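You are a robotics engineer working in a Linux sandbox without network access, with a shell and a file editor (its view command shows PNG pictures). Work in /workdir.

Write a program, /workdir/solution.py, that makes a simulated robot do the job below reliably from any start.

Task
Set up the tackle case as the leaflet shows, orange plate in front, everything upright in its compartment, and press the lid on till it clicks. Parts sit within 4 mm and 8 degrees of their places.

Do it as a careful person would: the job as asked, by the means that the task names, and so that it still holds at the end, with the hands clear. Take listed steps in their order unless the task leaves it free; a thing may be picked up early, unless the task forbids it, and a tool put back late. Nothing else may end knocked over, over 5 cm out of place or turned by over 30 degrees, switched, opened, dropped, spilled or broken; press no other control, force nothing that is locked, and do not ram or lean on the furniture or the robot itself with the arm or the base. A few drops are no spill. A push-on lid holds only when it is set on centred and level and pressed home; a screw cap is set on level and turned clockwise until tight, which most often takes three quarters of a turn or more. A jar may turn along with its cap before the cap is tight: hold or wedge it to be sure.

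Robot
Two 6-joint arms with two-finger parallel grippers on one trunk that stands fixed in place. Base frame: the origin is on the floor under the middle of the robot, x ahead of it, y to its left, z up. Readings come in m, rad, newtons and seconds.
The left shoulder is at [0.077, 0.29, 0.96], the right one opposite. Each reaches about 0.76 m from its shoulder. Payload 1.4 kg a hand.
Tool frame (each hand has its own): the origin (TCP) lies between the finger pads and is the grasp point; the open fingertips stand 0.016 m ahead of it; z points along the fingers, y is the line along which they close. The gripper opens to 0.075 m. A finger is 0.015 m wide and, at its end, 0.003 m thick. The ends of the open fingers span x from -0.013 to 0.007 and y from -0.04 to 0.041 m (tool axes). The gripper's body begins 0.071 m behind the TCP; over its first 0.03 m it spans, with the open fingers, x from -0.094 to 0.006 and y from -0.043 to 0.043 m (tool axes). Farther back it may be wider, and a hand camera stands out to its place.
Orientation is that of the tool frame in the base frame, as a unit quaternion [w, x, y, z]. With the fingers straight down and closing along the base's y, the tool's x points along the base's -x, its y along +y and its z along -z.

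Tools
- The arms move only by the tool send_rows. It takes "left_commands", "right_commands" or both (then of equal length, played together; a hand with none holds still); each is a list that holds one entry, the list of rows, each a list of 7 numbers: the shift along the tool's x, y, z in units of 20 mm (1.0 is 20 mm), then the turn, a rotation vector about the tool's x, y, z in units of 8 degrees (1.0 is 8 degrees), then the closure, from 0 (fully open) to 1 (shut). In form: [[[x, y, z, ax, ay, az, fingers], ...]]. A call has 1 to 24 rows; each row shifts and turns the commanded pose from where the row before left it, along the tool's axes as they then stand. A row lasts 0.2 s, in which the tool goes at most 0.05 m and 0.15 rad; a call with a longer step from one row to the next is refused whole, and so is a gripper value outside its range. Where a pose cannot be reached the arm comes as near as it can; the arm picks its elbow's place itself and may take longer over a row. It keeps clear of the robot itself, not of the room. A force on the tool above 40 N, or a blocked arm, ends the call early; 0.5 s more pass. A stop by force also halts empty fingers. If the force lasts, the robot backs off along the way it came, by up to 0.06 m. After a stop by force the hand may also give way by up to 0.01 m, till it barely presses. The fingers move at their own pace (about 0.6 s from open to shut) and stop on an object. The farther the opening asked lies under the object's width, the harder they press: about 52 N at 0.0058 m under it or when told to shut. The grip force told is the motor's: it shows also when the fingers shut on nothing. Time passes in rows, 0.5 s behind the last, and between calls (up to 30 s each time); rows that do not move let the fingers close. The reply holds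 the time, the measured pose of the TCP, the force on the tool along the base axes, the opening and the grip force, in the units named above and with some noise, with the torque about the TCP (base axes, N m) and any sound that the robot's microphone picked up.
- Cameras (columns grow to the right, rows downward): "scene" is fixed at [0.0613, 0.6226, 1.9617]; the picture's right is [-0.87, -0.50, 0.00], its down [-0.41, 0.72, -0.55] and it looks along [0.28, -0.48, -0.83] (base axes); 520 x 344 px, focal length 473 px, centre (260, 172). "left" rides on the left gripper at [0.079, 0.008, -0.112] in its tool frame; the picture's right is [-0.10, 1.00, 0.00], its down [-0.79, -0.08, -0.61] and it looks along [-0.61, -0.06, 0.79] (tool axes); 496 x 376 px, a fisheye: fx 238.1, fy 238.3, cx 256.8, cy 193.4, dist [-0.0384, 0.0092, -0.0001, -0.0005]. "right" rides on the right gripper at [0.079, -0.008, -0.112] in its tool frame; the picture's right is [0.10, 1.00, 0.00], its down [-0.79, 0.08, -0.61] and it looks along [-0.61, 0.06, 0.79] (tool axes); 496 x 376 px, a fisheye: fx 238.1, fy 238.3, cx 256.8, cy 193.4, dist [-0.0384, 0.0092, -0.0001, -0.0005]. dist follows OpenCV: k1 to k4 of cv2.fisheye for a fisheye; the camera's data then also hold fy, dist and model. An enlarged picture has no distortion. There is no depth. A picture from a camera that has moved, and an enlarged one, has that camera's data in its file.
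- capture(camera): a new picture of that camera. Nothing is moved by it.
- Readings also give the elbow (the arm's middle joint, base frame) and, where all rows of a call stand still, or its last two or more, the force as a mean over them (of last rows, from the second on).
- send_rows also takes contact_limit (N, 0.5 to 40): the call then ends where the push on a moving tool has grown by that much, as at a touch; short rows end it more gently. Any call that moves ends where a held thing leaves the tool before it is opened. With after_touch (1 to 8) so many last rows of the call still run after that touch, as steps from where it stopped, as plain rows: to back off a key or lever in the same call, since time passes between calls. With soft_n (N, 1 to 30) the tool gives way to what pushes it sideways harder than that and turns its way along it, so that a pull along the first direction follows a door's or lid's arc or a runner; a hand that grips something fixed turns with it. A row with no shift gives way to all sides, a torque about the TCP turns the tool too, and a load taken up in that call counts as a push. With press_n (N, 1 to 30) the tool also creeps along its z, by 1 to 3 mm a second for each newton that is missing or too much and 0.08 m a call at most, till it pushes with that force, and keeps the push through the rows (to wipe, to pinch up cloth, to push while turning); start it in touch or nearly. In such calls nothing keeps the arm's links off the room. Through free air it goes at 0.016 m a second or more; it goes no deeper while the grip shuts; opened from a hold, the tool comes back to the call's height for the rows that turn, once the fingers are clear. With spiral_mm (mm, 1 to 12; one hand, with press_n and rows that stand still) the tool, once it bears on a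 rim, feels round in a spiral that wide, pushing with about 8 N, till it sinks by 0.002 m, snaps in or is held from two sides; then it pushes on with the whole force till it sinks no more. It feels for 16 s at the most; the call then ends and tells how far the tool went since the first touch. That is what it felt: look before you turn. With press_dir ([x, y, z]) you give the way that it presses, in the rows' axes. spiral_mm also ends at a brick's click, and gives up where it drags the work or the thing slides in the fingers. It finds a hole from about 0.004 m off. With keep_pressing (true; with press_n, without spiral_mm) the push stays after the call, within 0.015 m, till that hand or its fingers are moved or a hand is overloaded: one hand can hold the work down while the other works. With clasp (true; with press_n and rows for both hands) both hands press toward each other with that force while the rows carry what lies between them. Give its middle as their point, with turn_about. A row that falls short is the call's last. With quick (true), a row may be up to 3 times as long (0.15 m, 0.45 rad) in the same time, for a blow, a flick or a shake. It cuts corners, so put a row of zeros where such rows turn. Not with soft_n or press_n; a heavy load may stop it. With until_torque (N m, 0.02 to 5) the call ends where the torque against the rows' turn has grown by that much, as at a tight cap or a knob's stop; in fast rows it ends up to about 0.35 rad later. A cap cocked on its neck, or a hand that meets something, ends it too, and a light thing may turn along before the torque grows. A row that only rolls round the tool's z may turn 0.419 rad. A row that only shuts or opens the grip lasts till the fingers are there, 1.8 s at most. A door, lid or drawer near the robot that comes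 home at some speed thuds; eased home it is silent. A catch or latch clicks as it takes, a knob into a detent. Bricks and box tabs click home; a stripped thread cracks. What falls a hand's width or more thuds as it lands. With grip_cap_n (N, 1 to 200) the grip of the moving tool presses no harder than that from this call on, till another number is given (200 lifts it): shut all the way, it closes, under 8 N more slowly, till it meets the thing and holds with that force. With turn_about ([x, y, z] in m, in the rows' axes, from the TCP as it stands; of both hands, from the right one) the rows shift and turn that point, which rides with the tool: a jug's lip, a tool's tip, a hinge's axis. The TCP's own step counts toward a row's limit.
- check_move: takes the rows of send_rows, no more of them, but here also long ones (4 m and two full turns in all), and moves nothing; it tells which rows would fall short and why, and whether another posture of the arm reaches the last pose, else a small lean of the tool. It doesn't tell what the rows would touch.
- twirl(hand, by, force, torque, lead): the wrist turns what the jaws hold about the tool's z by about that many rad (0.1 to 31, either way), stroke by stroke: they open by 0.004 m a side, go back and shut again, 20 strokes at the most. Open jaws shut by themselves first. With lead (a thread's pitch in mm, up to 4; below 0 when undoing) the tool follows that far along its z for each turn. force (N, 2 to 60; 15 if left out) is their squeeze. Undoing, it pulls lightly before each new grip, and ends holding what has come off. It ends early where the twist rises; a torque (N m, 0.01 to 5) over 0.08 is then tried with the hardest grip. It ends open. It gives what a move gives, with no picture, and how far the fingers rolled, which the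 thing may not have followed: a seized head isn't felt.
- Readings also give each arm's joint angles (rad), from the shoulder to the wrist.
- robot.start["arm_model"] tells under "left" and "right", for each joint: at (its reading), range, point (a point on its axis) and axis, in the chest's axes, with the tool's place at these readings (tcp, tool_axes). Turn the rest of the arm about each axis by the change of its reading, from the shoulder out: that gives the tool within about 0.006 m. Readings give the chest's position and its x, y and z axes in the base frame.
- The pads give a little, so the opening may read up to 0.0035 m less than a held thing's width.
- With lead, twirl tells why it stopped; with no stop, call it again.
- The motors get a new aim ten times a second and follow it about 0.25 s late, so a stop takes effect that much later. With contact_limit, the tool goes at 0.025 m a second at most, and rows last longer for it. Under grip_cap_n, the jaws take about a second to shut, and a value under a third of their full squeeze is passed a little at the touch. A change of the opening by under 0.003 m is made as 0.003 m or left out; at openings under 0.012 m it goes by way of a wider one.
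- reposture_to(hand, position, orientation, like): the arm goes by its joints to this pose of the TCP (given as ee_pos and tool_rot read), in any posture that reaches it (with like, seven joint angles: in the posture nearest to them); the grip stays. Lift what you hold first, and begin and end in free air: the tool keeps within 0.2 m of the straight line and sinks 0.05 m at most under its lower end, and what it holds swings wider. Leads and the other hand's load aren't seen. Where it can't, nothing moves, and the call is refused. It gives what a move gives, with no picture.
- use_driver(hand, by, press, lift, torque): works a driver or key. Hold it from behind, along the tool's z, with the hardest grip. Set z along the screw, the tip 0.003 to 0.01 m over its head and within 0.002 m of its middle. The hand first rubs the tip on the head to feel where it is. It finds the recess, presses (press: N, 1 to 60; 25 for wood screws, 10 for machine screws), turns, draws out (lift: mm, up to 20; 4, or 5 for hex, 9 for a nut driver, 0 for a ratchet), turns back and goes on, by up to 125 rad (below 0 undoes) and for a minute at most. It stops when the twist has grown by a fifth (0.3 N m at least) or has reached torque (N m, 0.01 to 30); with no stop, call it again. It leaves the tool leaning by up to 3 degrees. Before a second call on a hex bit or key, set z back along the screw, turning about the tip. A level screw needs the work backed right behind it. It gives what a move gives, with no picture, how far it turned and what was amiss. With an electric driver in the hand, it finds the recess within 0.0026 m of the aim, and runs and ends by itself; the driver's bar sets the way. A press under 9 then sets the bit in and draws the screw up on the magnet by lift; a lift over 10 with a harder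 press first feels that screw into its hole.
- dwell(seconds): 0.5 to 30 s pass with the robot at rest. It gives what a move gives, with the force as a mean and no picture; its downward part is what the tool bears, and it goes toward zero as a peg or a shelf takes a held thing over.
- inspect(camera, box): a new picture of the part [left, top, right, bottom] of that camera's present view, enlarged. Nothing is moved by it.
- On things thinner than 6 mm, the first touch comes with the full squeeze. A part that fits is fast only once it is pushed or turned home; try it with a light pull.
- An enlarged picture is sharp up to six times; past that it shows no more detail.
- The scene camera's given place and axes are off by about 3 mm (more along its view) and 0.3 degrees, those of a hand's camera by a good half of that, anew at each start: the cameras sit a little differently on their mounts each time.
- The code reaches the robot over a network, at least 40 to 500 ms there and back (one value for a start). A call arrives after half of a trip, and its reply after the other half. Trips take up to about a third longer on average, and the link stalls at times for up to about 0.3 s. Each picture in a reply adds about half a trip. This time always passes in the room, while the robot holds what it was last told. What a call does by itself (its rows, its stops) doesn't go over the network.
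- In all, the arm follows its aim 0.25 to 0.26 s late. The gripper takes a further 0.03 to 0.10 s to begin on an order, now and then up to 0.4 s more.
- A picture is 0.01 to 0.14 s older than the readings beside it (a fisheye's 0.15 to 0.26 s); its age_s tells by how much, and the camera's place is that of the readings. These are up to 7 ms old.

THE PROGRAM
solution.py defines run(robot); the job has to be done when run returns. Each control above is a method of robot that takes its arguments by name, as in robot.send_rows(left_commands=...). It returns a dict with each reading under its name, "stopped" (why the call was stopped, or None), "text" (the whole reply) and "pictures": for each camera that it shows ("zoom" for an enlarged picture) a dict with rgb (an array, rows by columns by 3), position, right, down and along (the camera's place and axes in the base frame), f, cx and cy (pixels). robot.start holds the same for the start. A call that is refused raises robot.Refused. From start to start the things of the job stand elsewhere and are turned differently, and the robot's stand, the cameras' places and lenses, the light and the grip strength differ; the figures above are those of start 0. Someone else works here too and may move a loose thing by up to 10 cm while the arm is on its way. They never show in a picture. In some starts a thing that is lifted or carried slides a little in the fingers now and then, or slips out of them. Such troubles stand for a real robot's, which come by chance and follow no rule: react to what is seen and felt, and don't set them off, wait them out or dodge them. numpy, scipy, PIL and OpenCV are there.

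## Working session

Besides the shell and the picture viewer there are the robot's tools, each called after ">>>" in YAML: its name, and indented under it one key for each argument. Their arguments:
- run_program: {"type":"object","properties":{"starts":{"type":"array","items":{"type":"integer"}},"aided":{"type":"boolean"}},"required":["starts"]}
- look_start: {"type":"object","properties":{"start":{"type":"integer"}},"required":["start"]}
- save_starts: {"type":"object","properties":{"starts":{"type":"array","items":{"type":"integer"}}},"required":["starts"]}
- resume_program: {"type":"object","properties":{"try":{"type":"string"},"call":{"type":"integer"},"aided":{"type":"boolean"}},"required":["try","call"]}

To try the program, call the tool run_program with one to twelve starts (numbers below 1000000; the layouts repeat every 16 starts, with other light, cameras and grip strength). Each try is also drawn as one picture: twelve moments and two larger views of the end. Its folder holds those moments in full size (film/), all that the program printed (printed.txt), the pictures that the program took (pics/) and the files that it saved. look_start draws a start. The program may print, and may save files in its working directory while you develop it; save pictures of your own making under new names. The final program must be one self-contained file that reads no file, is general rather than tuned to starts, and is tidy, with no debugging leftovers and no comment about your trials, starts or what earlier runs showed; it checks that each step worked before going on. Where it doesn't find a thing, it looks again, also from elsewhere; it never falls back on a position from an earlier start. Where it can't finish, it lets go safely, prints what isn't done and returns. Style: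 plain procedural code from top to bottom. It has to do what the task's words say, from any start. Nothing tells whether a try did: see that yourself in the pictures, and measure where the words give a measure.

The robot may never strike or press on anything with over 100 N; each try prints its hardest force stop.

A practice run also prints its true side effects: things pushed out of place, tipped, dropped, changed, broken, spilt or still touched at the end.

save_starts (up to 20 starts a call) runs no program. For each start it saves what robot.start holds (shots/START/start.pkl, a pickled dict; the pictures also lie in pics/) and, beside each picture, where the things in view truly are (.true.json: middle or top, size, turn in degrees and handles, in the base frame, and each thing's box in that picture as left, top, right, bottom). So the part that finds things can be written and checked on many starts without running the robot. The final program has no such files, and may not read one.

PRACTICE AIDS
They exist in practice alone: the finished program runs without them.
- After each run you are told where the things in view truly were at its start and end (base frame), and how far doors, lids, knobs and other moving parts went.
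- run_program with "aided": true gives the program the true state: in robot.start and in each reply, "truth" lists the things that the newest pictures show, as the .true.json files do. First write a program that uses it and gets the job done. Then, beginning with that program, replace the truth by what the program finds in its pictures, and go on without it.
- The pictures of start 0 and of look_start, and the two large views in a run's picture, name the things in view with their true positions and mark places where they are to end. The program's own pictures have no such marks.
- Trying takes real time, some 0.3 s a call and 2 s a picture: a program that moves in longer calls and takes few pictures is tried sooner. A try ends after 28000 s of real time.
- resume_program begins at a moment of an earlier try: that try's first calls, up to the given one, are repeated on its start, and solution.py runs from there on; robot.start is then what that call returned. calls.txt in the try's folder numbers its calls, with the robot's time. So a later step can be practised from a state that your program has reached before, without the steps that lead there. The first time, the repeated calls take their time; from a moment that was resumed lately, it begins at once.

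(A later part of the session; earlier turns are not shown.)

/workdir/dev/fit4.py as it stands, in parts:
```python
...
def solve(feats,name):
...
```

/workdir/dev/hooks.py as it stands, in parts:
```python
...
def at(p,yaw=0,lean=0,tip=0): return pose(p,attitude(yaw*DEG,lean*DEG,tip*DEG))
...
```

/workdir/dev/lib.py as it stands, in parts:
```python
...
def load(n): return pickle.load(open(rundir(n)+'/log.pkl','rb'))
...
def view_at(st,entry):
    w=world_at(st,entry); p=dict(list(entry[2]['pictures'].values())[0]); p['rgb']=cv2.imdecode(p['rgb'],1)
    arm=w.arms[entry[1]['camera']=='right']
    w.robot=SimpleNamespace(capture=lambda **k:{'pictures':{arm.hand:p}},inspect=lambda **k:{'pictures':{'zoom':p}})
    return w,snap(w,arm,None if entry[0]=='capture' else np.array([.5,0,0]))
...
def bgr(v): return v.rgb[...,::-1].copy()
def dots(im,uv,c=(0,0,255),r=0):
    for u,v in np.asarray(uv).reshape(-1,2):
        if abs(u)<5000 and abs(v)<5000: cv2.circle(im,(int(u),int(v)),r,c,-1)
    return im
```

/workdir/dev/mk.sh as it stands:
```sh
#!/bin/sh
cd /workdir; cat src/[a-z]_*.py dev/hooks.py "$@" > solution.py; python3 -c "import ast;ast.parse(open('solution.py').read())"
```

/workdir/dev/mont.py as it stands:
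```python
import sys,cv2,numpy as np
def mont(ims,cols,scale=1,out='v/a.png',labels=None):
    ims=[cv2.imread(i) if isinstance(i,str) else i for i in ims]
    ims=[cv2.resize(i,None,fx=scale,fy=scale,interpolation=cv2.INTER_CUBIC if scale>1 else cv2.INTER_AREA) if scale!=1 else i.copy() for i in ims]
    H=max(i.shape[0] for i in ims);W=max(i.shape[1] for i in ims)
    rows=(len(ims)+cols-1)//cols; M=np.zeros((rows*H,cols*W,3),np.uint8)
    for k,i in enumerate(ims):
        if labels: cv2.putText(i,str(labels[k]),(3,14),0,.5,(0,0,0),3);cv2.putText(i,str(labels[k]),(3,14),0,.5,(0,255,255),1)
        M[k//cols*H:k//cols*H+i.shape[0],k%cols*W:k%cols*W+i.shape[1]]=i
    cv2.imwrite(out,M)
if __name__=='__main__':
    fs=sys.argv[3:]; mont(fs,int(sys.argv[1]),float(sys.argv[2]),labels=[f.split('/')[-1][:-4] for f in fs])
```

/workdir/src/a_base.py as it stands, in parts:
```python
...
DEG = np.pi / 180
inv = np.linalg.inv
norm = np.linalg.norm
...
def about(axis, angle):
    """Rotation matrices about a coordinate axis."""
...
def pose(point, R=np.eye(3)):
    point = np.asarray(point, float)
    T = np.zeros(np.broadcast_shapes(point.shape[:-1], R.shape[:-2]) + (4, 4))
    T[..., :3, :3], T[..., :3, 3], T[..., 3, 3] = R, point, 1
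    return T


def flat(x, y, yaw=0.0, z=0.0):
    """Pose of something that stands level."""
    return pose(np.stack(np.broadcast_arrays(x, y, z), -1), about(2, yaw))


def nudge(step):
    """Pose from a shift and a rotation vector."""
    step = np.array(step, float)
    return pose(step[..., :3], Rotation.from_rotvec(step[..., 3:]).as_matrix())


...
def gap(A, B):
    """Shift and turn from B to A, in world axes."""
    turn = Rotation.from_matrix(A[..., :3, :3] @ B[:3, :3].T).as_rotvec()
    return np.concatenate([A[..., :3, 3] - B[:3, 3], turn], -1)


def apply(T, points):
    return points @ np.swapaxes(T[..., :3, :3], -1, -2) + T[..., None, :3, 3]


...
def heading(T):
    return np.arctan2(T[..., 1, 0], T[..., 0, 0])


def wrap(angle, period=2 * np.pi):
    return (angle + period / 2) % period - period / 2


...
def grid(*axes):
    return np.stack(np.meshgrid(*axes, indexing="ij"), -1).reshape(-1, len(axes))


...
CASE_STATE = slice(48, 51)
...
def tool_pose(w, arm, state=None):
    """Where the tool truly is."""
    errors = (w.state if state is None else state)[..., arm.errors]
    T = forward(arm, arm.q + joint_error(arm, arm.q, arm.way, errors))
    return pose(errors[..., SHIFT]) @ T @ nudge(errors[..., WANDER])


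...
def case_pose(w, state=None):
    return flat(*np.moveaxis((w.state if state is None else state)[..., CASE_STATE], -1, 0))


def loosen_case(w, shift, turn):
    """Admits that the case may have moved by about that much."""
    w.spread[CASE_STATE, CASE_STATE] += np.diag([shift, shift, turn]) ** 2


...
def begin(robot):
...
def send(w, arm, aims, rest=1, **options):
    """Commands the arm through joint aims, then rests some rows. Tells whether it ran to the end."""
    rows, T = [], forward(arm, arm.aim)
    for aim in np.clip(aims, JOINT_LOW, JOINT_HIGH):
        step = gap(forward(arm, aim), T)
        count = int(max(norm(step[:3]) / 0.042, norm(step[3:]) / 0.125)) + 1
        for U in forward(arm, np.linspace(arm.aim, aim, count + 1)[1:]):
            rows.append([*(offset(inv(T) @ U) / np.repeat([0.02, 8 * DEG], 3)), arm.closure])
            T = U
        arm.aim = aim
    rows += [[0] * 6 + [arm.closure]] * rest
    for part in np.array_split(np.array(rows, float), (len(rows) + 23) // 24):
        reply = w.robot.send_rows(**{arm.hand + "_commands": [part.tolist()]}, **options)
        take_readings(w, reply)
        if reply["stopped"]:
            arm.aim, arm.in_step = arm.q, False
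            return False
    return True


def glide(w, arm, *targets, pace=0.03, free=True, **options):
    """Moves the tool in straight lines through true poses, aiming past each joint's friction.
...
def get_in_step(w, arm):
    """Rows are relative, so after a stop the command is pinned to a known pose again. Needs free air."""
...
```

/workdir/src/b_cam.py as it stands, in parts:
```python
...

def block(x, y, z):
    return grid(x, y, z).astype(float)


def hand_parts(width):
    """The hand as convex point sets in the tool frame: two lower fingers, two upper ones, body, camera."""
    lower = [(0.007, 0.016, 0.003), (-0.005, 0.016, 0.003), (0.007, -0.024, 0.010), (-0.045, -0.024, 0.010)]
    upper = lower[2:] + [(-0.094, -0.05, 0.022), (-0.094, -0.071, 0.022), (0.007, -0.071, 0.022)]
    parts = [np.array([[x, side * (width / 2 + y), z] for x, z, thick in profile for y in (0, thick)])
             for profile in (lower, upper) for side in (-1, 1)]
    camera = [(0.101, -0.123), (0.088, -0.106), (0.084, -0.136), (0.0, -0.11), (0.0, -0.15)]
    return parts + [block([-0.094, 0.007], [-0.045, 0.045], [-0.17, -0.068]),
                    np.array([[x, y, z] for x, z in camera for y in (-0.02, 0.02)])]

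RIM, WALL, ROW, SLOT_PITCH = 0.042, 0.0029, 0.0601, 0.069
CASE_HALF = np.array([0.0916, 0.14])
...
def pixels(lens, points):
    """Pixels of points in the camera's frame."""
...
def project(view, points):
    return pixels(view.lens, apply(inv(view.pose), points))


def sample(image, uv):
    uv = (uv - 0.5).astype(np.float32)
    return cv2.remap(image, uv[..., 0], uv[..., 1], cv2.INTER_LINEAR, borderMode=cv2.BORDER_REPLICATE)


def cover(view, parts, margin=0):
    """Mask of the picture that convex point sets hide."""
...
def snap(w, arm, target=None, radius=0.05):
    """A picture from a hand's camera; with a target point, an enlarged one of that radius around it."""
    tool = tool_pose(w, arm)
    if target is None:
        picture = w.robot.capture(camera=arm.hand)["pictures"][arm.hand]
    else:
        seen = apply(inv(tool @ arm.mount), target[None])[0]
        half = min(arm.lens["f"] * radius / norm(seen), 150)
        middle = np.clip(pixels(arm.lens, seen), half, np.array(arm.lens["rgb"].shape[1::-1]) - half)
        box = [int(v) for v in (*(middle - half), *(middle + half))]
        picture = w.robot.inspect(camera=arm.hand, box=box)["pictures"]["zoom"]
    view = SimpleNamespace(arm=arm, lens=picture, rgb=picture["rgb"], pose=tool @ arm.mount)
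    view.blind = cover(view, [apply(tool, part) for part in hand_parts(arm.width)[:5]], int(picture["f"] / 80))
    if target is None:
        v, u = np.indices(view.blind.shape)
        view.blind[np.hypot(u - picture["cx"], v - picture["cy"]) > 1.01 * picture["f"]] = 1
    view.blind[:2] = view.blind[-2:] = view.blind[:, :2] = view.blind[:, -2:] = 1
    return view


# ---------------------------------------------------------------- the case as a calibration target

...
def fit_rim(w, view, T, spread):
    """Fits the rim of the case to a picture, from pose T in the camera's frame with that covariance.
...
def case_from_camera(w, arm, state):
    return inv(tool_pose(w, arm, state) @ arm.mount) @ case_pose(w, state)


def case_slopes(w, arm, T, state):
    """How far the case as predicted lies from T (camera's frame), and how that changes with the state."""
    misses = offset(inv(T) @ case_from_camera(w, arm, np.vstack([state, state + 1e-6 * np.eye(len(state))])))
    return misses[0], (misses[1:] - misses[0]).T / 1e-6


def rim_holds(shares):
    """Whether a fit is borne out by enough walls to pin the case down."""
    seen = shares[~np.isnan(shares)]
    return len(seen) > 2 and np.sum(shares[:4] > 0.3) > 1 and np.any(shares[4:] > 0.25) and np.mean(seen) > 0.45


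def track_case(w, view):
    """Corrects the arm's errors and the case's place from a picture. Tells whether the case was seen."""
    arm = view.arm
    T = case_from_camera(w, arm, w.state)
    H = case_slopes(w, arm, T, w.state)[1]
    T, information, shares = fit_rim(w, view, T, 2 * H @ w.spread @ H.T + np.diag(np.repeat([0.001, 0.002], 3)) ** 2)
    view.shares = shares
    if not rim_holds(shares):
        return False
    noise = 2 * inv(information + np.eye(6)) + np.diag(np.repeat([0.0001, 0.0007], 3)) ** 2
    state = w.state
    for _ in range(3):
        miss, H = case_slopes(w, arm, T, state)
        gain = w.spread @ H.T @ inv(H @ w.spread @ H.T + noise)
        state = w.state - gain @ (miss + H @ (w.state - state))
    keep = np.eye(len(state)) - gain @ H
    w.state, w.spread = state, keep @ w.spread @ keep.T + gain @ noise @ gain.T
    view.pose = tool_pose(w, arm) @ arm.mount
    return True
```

View /workdir/v/a.png

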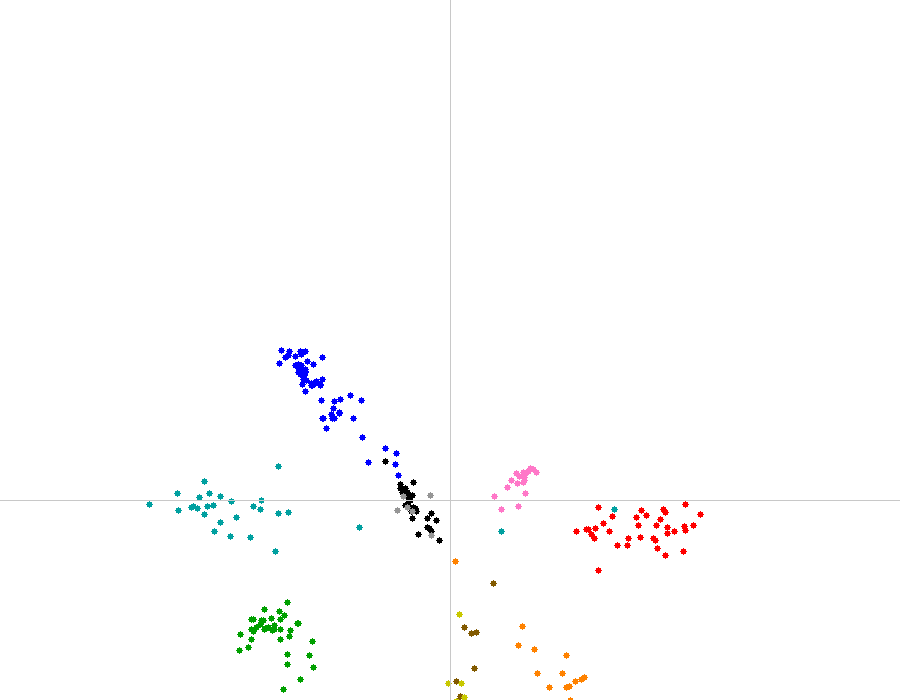

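```bash
cd /workdir; python3 - <<'E'
import re
s=open('src/a_base.py').read()
s=s.replace("""            arm.aim, arm.in_step = arm.q, False
            return False""","""            for each in w.arms:
                each.aim, each.in_step = each.q, False
            return False""")
s=s.replace("""        count = int(max(norm(step[:3]) / 0.042, norm(step[3:]) / 0.125)) + 1
""","""        stride = np.clip(0.25 * (min(aim[2], arm.aim[2]) - arm.crook), 0.04, 0.125)
        count = int(max(norm(step[:3]) / 0.042, norm(step[3:]) / 0.125, abs(aim[2] - arm.aim[2]) / stride)) + 1
""")
open('src/a_base.py','w').write(s)
s=open('src/b_cam.py').read()
s=s.replace('''def block(x, y, z):
    return grid(x, y, z).astype(float)
''','''def block(x, y, z):
    return grid(x, y, z).astype(float)


def turned(*profile):
    """Points of a round body, from (radius, height) pairs."""
    return np.array([[r * np.cos(a), r * np.sin(a), z] for r, z in profile for a in np.arange(0, 360, 15) * DEG])


def mirrored(heights, *profile):
    """Points of a prism that is symmetric about x, from (x, half width) pairs."""
    return np.array([[x, side * y, z] for x, y in profile for side in (-1, 1) for z in heights])
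''')
s=s.replace('''def sample(image, uv):''','''def on_level(view, uv, height):
    """Where the rays through pixels meet a level plane."""
    lens = view.lens
    plane = (uv - [lens["cx"], lens["cy"]]) / [lens["f"], lens.get("fy", lens["f"])]
    if lens.get("model") == "fisheye":
        radius = angle = norm(plane, axis=-1, keepdims=True) + 1e-12
        for _ in range(4):
            angle = radius / np.polyval([*lens["dist"][::-1], 1], angle ** 2)
        plane = plane / radius * np.tan(np.minimum(angle, 1.5))
    rays = np.concatenate([plane, np.ones_like(plane[..., :1])], -1) @ view.pose[:3, :3].T
    return view.pose[:3, 3] + rays * (height - view.pose[2, 3]) / np.minimum(rays[..., 2:], -1e-3)


def sample(image, uv):''')
s=s.replace('''    view = SimpleNamespace(arm=arm, lens=picture, rgb=picture["rgb"], pose=tool @ arm.mount)
''','''    view = SimpleNamespace(arm=arm, lens=picture, rgb=picture["rgb"], pose=tool @ arm.mount, tints={})
    view.log = np.log(cv2.GaussianBlur(view.rgb.astype(np.float32), (0, 0), 0.6) + 4)
''')
s=s.replace('''# ---------------------------------------------------------------- the case as''','''def tint(view, colour):
    """By how much each pixel passes as that colour; below zero it does not."""
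    if colour not in view.tints:
        red, green, blue = np.moveaxis(view.log, 2, 0)
        a, b = red - green, blue - green
        margins = {
            "red": lambda: [a - 0.68, b + 0.5],
            "pink": lambda: [2 * (a - 0.32), 0.78 - a, 2 * (b + 0.13), 2 * (0.3 - b), red - 4.4],
            "purple": lambda: [2 * (a - 0.06), b - 0.2],
            "blue": lambda: [2 * (-0.08 - a), b - 0.2],
            "teal": lambda: [-0.25 - a, b + 0.28, 0.28 - b],
            "green": lambda: [-0.17 - a, -0.27 - b],
            "yellow": lambda: [-0.62 - b, 2 * (0.29 - 0.22 * b - a), a + 0.1],
            "orange": lambda: [2 * (a - 0.5), 2 * (a - 0.29 + 0.22 * b), -0.5 - b],
            "black": lambda: [4.45 - red, 2 * (0.33 - a), 2 * (a + 0.2), 2 * (0.24 - b)],
            "grey": lambda: [0.33 - np.abs(a - b), 0.25 - np.abs(a), red - 4.0],
            "wood": lambda: [a - 0.12, 0.34 - a, -0.22 - b, b + 0.6, red - 4.5],
        }
        view.tints[colour] = np.min(margins[colour](), 0)
    return view.tints[colour]


# ---------------------------------------------------------------- the case as''')
s=s.replace('''    seen = shares[~np.isnan(shares)]
    return len(seen) > 2 and np.sum(shares[:4] > 0.3) > 1 and np.any(shares[4:] > 0.25) and np.mean(seen) > 0.45
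''','''    seen = ~np.isnan(shares)
    return seen[:4].sum() > 1 and seen[4:].any() and shares[seen].min() > 0.25 and shares[seen].mean() > 0.65
''')
i=s.index('def track_case')
s=s[:i]+'''def absorb(w, view, T, information):
    """Corrects the arm's errors and the case's place from the case's pose T in the camera's frame."""
    noise = 2 * inv(information + np.eye(6)) + np.diag(np.repeat([0.0001, 0.0007], 3)) ** 2
    state = w.state
    for _ in range(3):
        miss, H = case_slopes(w, view.arm, T, state)
        gain = w.spread @ H.T @ inv(H @ w.spread @ H.T + noise)
        state = w.state - gain @ (miss + H @ (w.state - state))
    keep = np.eye(len(state)) - gain @ H
    w.state, w.spread = state, keep @ w.spread @ keep.T + gain @ noise @ gain.T
    view.pose = tool_pose(w, view.arm) @ view.arm.mount


def track_case(w, view):
    """Looks for the case where it is expected. Tells whether it is there."""
    T = case_from_camera(w, view.arm, w.state)
    H = case_slopes(w, view.arm, T, w.state)[1]
    spread = 2 * H @ w.spread @ H.T + np.diag(np.repeat([0.0015, 0.003], 3)) ** 2
    T, information, shares = fit_rim(w, view, T, spread)
    if rim_holds(shares):
        absorb(w, view, T, information)
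    return rim_holds(shares)


def spot_case(w, view):
    """Looks for the case anywhere in a picture: a grey oblong with the right rim. Tells whether it is there."""
    cell = 0.006
    xs, ys = np.arange(0.2, 0.95, cell), np.arange(-0.6, 0.6, cell)
    uv = project(view, grid(xs, ys, [0.03]).reshape(len(xs), len(ys), 3))
    grey = np.where(sample(view.blind, uv) > 0, 0, np.where(sample(tint(view, "grey"), uv) > 0, 1, -1))
    span, yaws, scores = np.arange(-32, 33) * cell, np.arange(-90, 90, 7.5) * DEG, []
    for yaw in yaws:
        beyond = (np.abs(grid(span, span) @ about(2, yaw)[:2, :2]) - CASE_HALF - 0.005).max(1)
        pattern = np.select([beyond < 0, beyond < 0.03], [1.0, -1.0]).reshape(65, 65)
        scores.append(cv2.filter2D(grey.astype(np.float32), -1, pattern, borderType=cv2.BORDER_CONSTANT))
    scores, fits = np.array(scores), []
    for _ in range(3):
        k, i, j = np.unravel_index(scores.argmax(), scores.shape)
        scores[:, max(i - 20, 0):i + 20, max(j - 20, 0):j + 20] = -np.inf
        for along in (0, -0.02, 0.02):
            guess = inv(view.pose) @ flat(xs[i], ys[j], yaws[k]) @ pose([along, 0, 0])
            fits.append(fit_rim(w, view, guess, np.diag([0.01, 0.012, 0.01, 0.04, 0.04, 0.07]) ** 2))
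        good = [fit for fit in fits if rim_holds(fit[2]) and np.sum(fit[2] > 0.5) >= 5]
        if good:
            T, information, _ = max(good, key=lambda fit: np.nansum(fit[2]))
            found, before = view.pose @ T, w.state[CASE_STATE][2]
            if abs(wrap(heading(found) - before)) > np.pi / 2:
                return spot_turned
    return False


'''
s=s.replace('''            found, before = view.pose @ T, w.state[CASE_STATE][2]
            if abs(wrap(heading(found) - before)) > np.pi / 2:
                return spot_turned
''','''            w.state[CASE_STATE] = *(view.pose @ T)[:2, 3], heading(view.pose @ T)
            loosen_case(w, 0.1, 1)
            absorb(w, view, T, information)
            return True
''').replace("np.arange(-90, 90, 7.5) * DEG, []","w.state[CASE_STATE][2] + np.arange(-90, 90, 7.5) * DEG, []")
open('src/b_cam.py','w').write(s)
E
cat > src/c_things.py <<'E'
# ---------------------------------------------------------------- things

POT = turned((0.0185, 0), (0.0195, 0.017), (0.0195, 0.024))
SPOOL = turned((0.023, 0), (0.023, 0.019))
BOBBER = turned((0.0135, 0.012), (0.0135, 0.021), (0.005, 0.028))
WEIGHT = turned((0.009, 0), (0.0122, 0.004), (0.013, 0.009), (0.011, 0.016), (0.005, 0.025))
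LURE = mirrored((0, 0.014), (-0.023, 0.004), (-0.003, 0.011), (0.02, 0.011), (0.0385, 0.004))
TAIL = mirrored((0, 0.005), (-0.0385, 0.01), (-0.024, 0.003))
DIVIDER = block([-0.0285, 0.0285], [-0.001, 0.001], [0, 0.036])
RACKED_DIVIDER = block([-0.0285, 0.0285], [-0.001, 0.001], [0.012, 0.036])
HANDLE = block([-0.006, 0.006], [-0.035, 0.035], [0.003, 0.018])
RACK_FLOOR, CASE_FLOOR = 0.008, 0.003


def kind(name, parts, half, height, symmetry, level=0.0):
    """A sort of thing: its coloured convex parts, half its footprint, its height, the turn after which
    it looks the same (0 if round), and the height at which it stands before it is packed."""
    return SimpleNamespace(name=name, parts=parts, half=np.broadcast_to(half, 2), height=height,
                           symmetry=symmetry, level=level)


KINDS = {each.name: each for each in (
    kind("gold lure", [("yellow", LURE), ("red", TAIL)], (0.0385, 0.011), 0.016, 2 * np.pi),
    kind("teal lure", [("teal", LURE), ("red", TAIL)], (0.0385, 0.011), 0.016, 2 * np.pi),
    kind("green pot", [("green", POT)], 0.0195, 0.024, 0),
    kind("black pot", [("black", POT)], 0.0195, 0.024, 0),
    kind("spool", [("blue", SPOOL)], 0.023, 0.019, 0),
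    kind("red bobber", [("red", BOBBER)], 0.0135, 0.035, 0),
    kind("yellow bobber", [("yellow", BOBBER)], 0.0135, 0.035, 0),
    kind("pink weight", [("pink", WEIGHT)], 0.013, 0.03, 0),
    kind("purple weight", [("purple", WEIGHT)], 0.013, 0.03, 0),
    kind("divider", [("orange", RACKED_DIVIDER)], (0.0285, 0.001), 0.036, np.pi, RACK_FLOOR),
    kind("lid", [("orange", HANDLE)], (0.095, 0.143), 0.018, np.pi))}


def silhouette(view, points):
    """The corners of a convex point set that make its outline in a picture, in order."""
    seen = apply(inv(view.pose), points)
    plane = (seen[:, :2] / np.maximum(seen[:, 2:], 1e-3)).astype(np.float32)
    return points[cv2.convexHull(plane, returnPoints=False)[:, 0]]


def outline(view, points):
    """Points spread along a silhouette, their pixels, and the outward normals there."""
    ring = silhouette(view, points)
    sides = np.roll(ring, -1, 0) - ring
    lengths = norm(project(view, ring + sides) - project(view, ring), axis=1)
    counts = np.ceil(lengths / max(lengths.sum() / 70, 1) + 1e-6).astype(int)
    side = np.repeat(np.arange(len(ring)), counts)
    points = ring[side] + sides[side] * np.concatenate([(np.arange(n) + 0.5) / n for n in counts])[:, None]
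    uv = project(view, points)
    normal = (project(view, points + 0.01 * sides[side]) - uv)[:, ::-1] * [1, -1]
    return points, uv, normal / (norm(normal, axis=1, keepdims=True) + 1e-12)


def behind_wall(w, view, points):
    """Which points the walls and dividers of the case hide from the camera."""
    eye, points = apply(inv(case_pose(w)), view.pose[None, :3, 3])[0], apply(inv(case_pose(w)), points)
    at_rim = points + (eye - points) * np.clip((RIM - points[:, 2:]) / max(eye[2] - points[:, 2].min(), 1e-3), 0, 1)
    cells = [np.where((np.abs(p[:, :2]) < CASE_HALF).all(1), 10 + np.rint(p[:, 0] / ROW), 0) for p in (points, at_rim)]
    return cells[0] != cells[1]


def edge_misses(w, view, parts, T, reach):
    """Looks across the outline of a thing at pose T for the place where its colour ends.

    Returns the misses (pixels), how much each counts, how a nudge about the thing's origin (world axes)
    moves each point, and the share of the outline that is in view.
    """
    found, steps = [], np.linspace(-reach, reach, 33)
    for colour, shape in parts:
        points, uv, normal = outline(view, apply(T, shape))
        seen = (sample(view.blind, uv[:, None])[:, 0] == 0) & ~behind_wall(w, view, points)
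        others = [apply(T, other) for _, other in parts if other is not shape]
        if others:
            seen &= sample(cover(view, others, 1), uv[:, None])[:, 0] == 0
        rates = np.stack([((project(view, points + 1e-5 * e) - uv) * normal).sum(1) for e in np.eye(3)], 1) / 1e-5
        inner, outer = [np.tanh(4 * sample(tint(view, colour), uv[:, None] + normal[:, None] * (steps + shift)[:, None]))
                        for shift in np.array([-1, 1]) * max(reach / 12, 1)]
        drop = np.where(sample(view.blind, uv[:, None] + normal[:, None] * steps[:, None]) > 0, 0, inner - outer)
        peak = np.argmax(drop * (1 - 0.5 * (steps / reach) ** 2), 1)
        weight = np.maximum(drop, 0) ** 2 * (np.abs(steps - steps[peak][:, None]) <= max(reach / 12, 1)) + 1e-9
        trust = np.clip(drop[np.arange(len(uv)), peak] / 0.5, 0, 1) ** 2
        found.append(np.c_[weight @ steps / weight.sum(1), trust, rates, np.cross(points - T[:3, 3], rates), seen])
    found = np.vstack(found)
    seen = found[:, -1] > 0
    return found[seen, 0], found[seen, 1], found[seen, 2:8], seen.mean()


def fit_outline(w, view, parts, T, spread):
    """Fits a thing's coloured parts to a picture, from pose T with that spread (shift and turn, world axes).

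    Returns the pose, the share of the visible outline that agrees, and the share that is in view.
    """
    scale = view.lens["f"] / norm(T[:3, 3] - view.pose[:3, 3])
    first = float(np.clip(2.5 * scale * max(spread[:2]), 4, 60))
    prior, start = np.diag(1 / (np.array(spread) + 1e-5) ** 2), T
    for reach in np.geomspace(first, max(2.0, 0.0012 * scale), 5):
        miss, trust, J, in_view = edge_misses(w, view, parts, T, reach)
        step = np.zeros(6)
        for _ in range(4):
            weight = trust / (1 + ((miss - J @ step) / (0.3 * reach)) ** 2) / (0.5 * reach) ** 2
            step = np.linalg.solve(J.T @ (J * weight[:, None]) + prior, J.T @ (weight * miss) - prior @ gap(T, start))
        T = pose(T[:3, 3] + step[:3], nudge(step)[:3, :3] @ T[:3, :3])
    agrees = (np.abs(miss - J @ step) < 0.8 + 0.0003 * scale) & (trust > 0.2)
    return T, agrees.sum() / max(len(agrees), 1), in_view


def blob_shape(moments):
    """Middle and covariance of a patch of pixels."""
    area = moments["m00"] + 1e-9
    spread = np.array([[moments["mu20"], moments["mu11"]], [moments["mu11"], moments["mu02"]]]) / area
    return np.array([moments["m10"], moments["m01"]]) / area, spread + 0.5 * np.eye(2)


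def guess_poses(view, sort, middle, spread, level):
    """Poses of a thing whose main part would make such a patch, the likeliest first."""
    shape = sort.parts[0][1]
    point = on_level(view, middle, level + (shape[:, 2].min() + shape[:, 2].max()) / 2)
    guesses = []
    for yaw in np.arange(0, sort.symmetry or 0.01, 7.5 * DEG):
        T = flat(*(point - about(2, yaw) @ shape.mean(0))[:2], yaw, level)
        model = blob_shape(cv2.moments(project(view, silhouette(view, apply(T, shape))).astype(np.float32)))
        guesses.append((norm(np.log(np.linalg.eigvals(inv(model[1]) @ spread).real)), yaw, T))
    guesses.sort(key=lambda guess: guess[0])
    opposite = [guess for guess in guesses if abs(wrap(guess[1] - guesses[0][1])) > 150 * DEG]
    return [T for unlike, _, T in guesses[:1] + opposite[:1] if unlike < 1.2]


def spot(w, view, sort):
    """All things of a sort that stand on the table or in the case, as (pose, doubt about its place)."""
    mask = ((tint(view, sort.parts[0][0]) > 0) & (view.blind == 0)).astype(np.uint8)
    count, labels, boxes, _ = cv2.connectedComponentsWithStats(cv2.morphologyEx(mask, cv2.MORPH_CLOSE, np.ones((2, 2))))
    found = []
    for label in np.flatnonzero(boxes[1:, 4] > 20) + 1:
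        hull = cv2.convexHull(np.argwhere(labels == label)[:, ::-1].astype(np.float32) + 0.5)
        middle, spread = blob_shape(cv2.moments(hull))
        point = on_level(view, middle, 0.015)
        distance = norm(point - view.pose[:3, 3])
        if not (0.24 < point[0] < 0.86 and abs(point[1]) < 0.75 and distance < 0.62):
            continue
        packed = (np.abs(apply(inv(case_pose(w)), point[None])[0, :2]) < CASE_HALF).all()
        fits = [fit_outline(w, view, sort.parts, T, [0.003, 0.003, 0.001, 0, 0, 0.15 if sort.symmetry else 0])
                for T in guess_poses(view, sort, middle, spread, CASE_FLOOR if packed else sort.level)]
        T, agrees, in_view = max(fits, key=lambda fit: fit[1], default=(None, 0, 0))
        if agrees > 0.6 and in_view > 0.5:
            found.append((T, distance ** 2 / (view.pose[2, 3] * view.lens["f"] * (agrees * in_view) ** 2), agrees, in_view))
    return found


E
cat > dev/x1.py <<'E'
def exp(robot):
    w=begin(robot); L,R=w.arms; w.state[CASE_STATE]=[.55,-.05,0]
    for a in w.arms: get_in_step(w,a); glide(w,a,at([.30,.42*a.side,.24],10*a.side,12))
    for a in (R,L):
        s=a.side; out=[]
        glide(w,a,at([.46,.08*s,.25],-25*s,17)); v=snap(w,a); out.append(int(spot_case(w,v)))
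        for yaw,lean,h,dx,dy in((-50*s,22,.17,-.06,.05),(15*s,25,.16,-.08,0),(-20*s,40,.2,0,.04)):
            P=w.state[CASE_STATE]; T=at([min(P[0]+dx,.48 if lean<30 else .56),np.clip(P[1]*s+dy,0,1)*s,h],yaw,lean); glide(w,a,T); T0=tool_pose(w,a); v=snap(w,a); ok=track_case(w,v)
            out.append(int(norm(gap(tool_pose(w,a),T0)[:3])*1000) if ok else -1)
        if s<0: snap(w,a,np.array([P[0]+.27,P[1]-.05,.08]),.2)
        for p in (([.34,.10*s,.22],-28*s,12),([.48,.36*s,.26],0,17),([.30,.40*s,.24],5*s,12)):
            glide(w,a,at(*p)); v=snap(w,a); T0=tool_pose(w,a); ok=track_case(w,v); out.append(int(norm(gap(tool_pose(w,a),T0)[:3])*1000) if ok else -1)
        snap(w,a,apply(tool_pose(w,a),np.array([[0,0,.016]]))[0],.05)
        print(out,w.state[CASE_STATE],end=' ')
E
dev/mk.sh dev/x1.py
cat > dev/t.py <<'E'
from lib import *
st,log=load(13); ims=[]
for i in (5,9,11,14,24,26,28,30,33):
    w,v=view_at(st,log[i]); w.state=log[-1][3]['state'].copy(); v.pose=tool_pose(w,v.arm)@v.arm.mount; im=bgr(v); t=time.time()
    ok=spot_case(w,v); t1=time.time(); out=[]
    for k in KINDS.values():
        for T,d,ag,iv in spot(w,v,k):
            out.append('%s %.3f %.3f %.0f %.1f'%(k.name[:3],T[0,3],T[1,3],heading(T)/DEG,ag))
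            for c,p in k.parts: dots(im,outline(v,apply(T,p))[1],(255,255,255))
    print(i,ok,w.state[CASE_STATE],'%.2f %.2f'%(t1-t,time.time()-t1),' | '.join(out)); ims.append(im)
mont(ims,3)
E
python3 dev/t.py
```

```text
5 True [ 0.548  0.045 -0.145] 0.28 0.26 pin 0.403 0.022 0 0.9 | div 0.355 -0.303 10 0.7 | div 0.348 -0.269 11 0.9 | div 0.372 -0.407 10 0.7 | div 0.343 -0.233 10 0.9 | div 0.451 0.050 82 0.9 | div 0.565 -0.286 88 0.9 | lid 0.357 -0.258 100 0.6 | lid 0.349 -0.221 104 0.6 | lid 0.584 -0.285 -2 0.9
9 True [ 0.548  0.057 -0.151] 0.14 0.18 gol 0.543 0.332 -126 0.9 | red 0.374 0.178 0 1.0 | yel 0.321 0.298 -0 1.0 | yel 0.530 0.307 0 0.7 | pin 0.402 0.034 -0 0.9 | pin 0.443 0.266 0 1.0 | div 0.451 0.062 82 1.0 | lid 0.577 -0.278 174 0.7
11 True [ 0.541  0.057 -0.152] 0.14 0.20 tea 0.342 0.117 17 0.6 | gre 0.347 -0.066 -0 1.0 | red 0.368 0.178 0 1.0 | yel 0.315 0.300 -0 1.0 | pin 0.394 0.034 -0 0.9 | pin 0.436 0.267 0 0.9 | div 0.345 -0.216 10 0.7 | div 0.442 0.065 83 1.0 | lid 0.348 -0.227 100 0.6
14 True [ 0.549  0.053 -0.152] 0.16 0.08 gol 0.543 0.326 -126 0.8 | bla 0.644 0.279 0 0.7 | yel 0.529 0.295 0 0.6 | pur 0.445 0.266 -0 0.6
24 True [ 0.545  0.042 -0.15 ] 0.33 0.19 gol 0.543 0.313 -130 0.8 | tea 0.346 0.093 17 0.6 | bla 0.640 0.270 0 1.0 | red 0.372 0.160 0 1.0 | yel 0.319 0.278 -0 1.0 | pin 0.397 0.021 -0 1.0 | pur 0.441 0.255 0 0.7 | div 0.448 0.065 77 0.6
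26 True [ 0.547  0.047 -0.147] 0.13 0.10 gol 0.542 0.313 -129 1.0 | bla 0.640 0.271 -0 0.7 | pur 0.441 0.258 0 0.8 | div 0.453 0.079 84 0.8
28 True [ 0.546  0.048 -0.152] 0.15 0.16 gol 0.542 0.318 -129 1.0 | gre 0.351 -0.079 0 0.7 | bla 0.351 -0.075 -0 1.0 | bla 0.639 0.272 0 1.0 | pin 0.399 0.025 -0 1.0 | div 0.451 0.068 81 1.0 | lid 0.576 -0.305 -6 0.8
30 True [ 0.546  0.047 -0.149] 0.15 0.16 gol 0.542 0.317 -129 0.9 | tea 0.347 0.101 16 0.9 | gre 0.352 -0.079 -0 0.7 | bla 0.639 0.272 0 0.8 | spo 0.329 0.028 -0 1.0 | red 0.373 0.165 0 1.0 | pin 0.399 0.024 -0 1.0 | pur 0.442 0.258 0 0.9 | div 0.450 0.066 82 0.9
33 True [ 0.547  0.047 -0.148] 0.15 0.10 bla 0.640 0.271 0 1.0 | div 0.454 0.062 82 1.0 | div 0.565 -0.267 73 0.6
```

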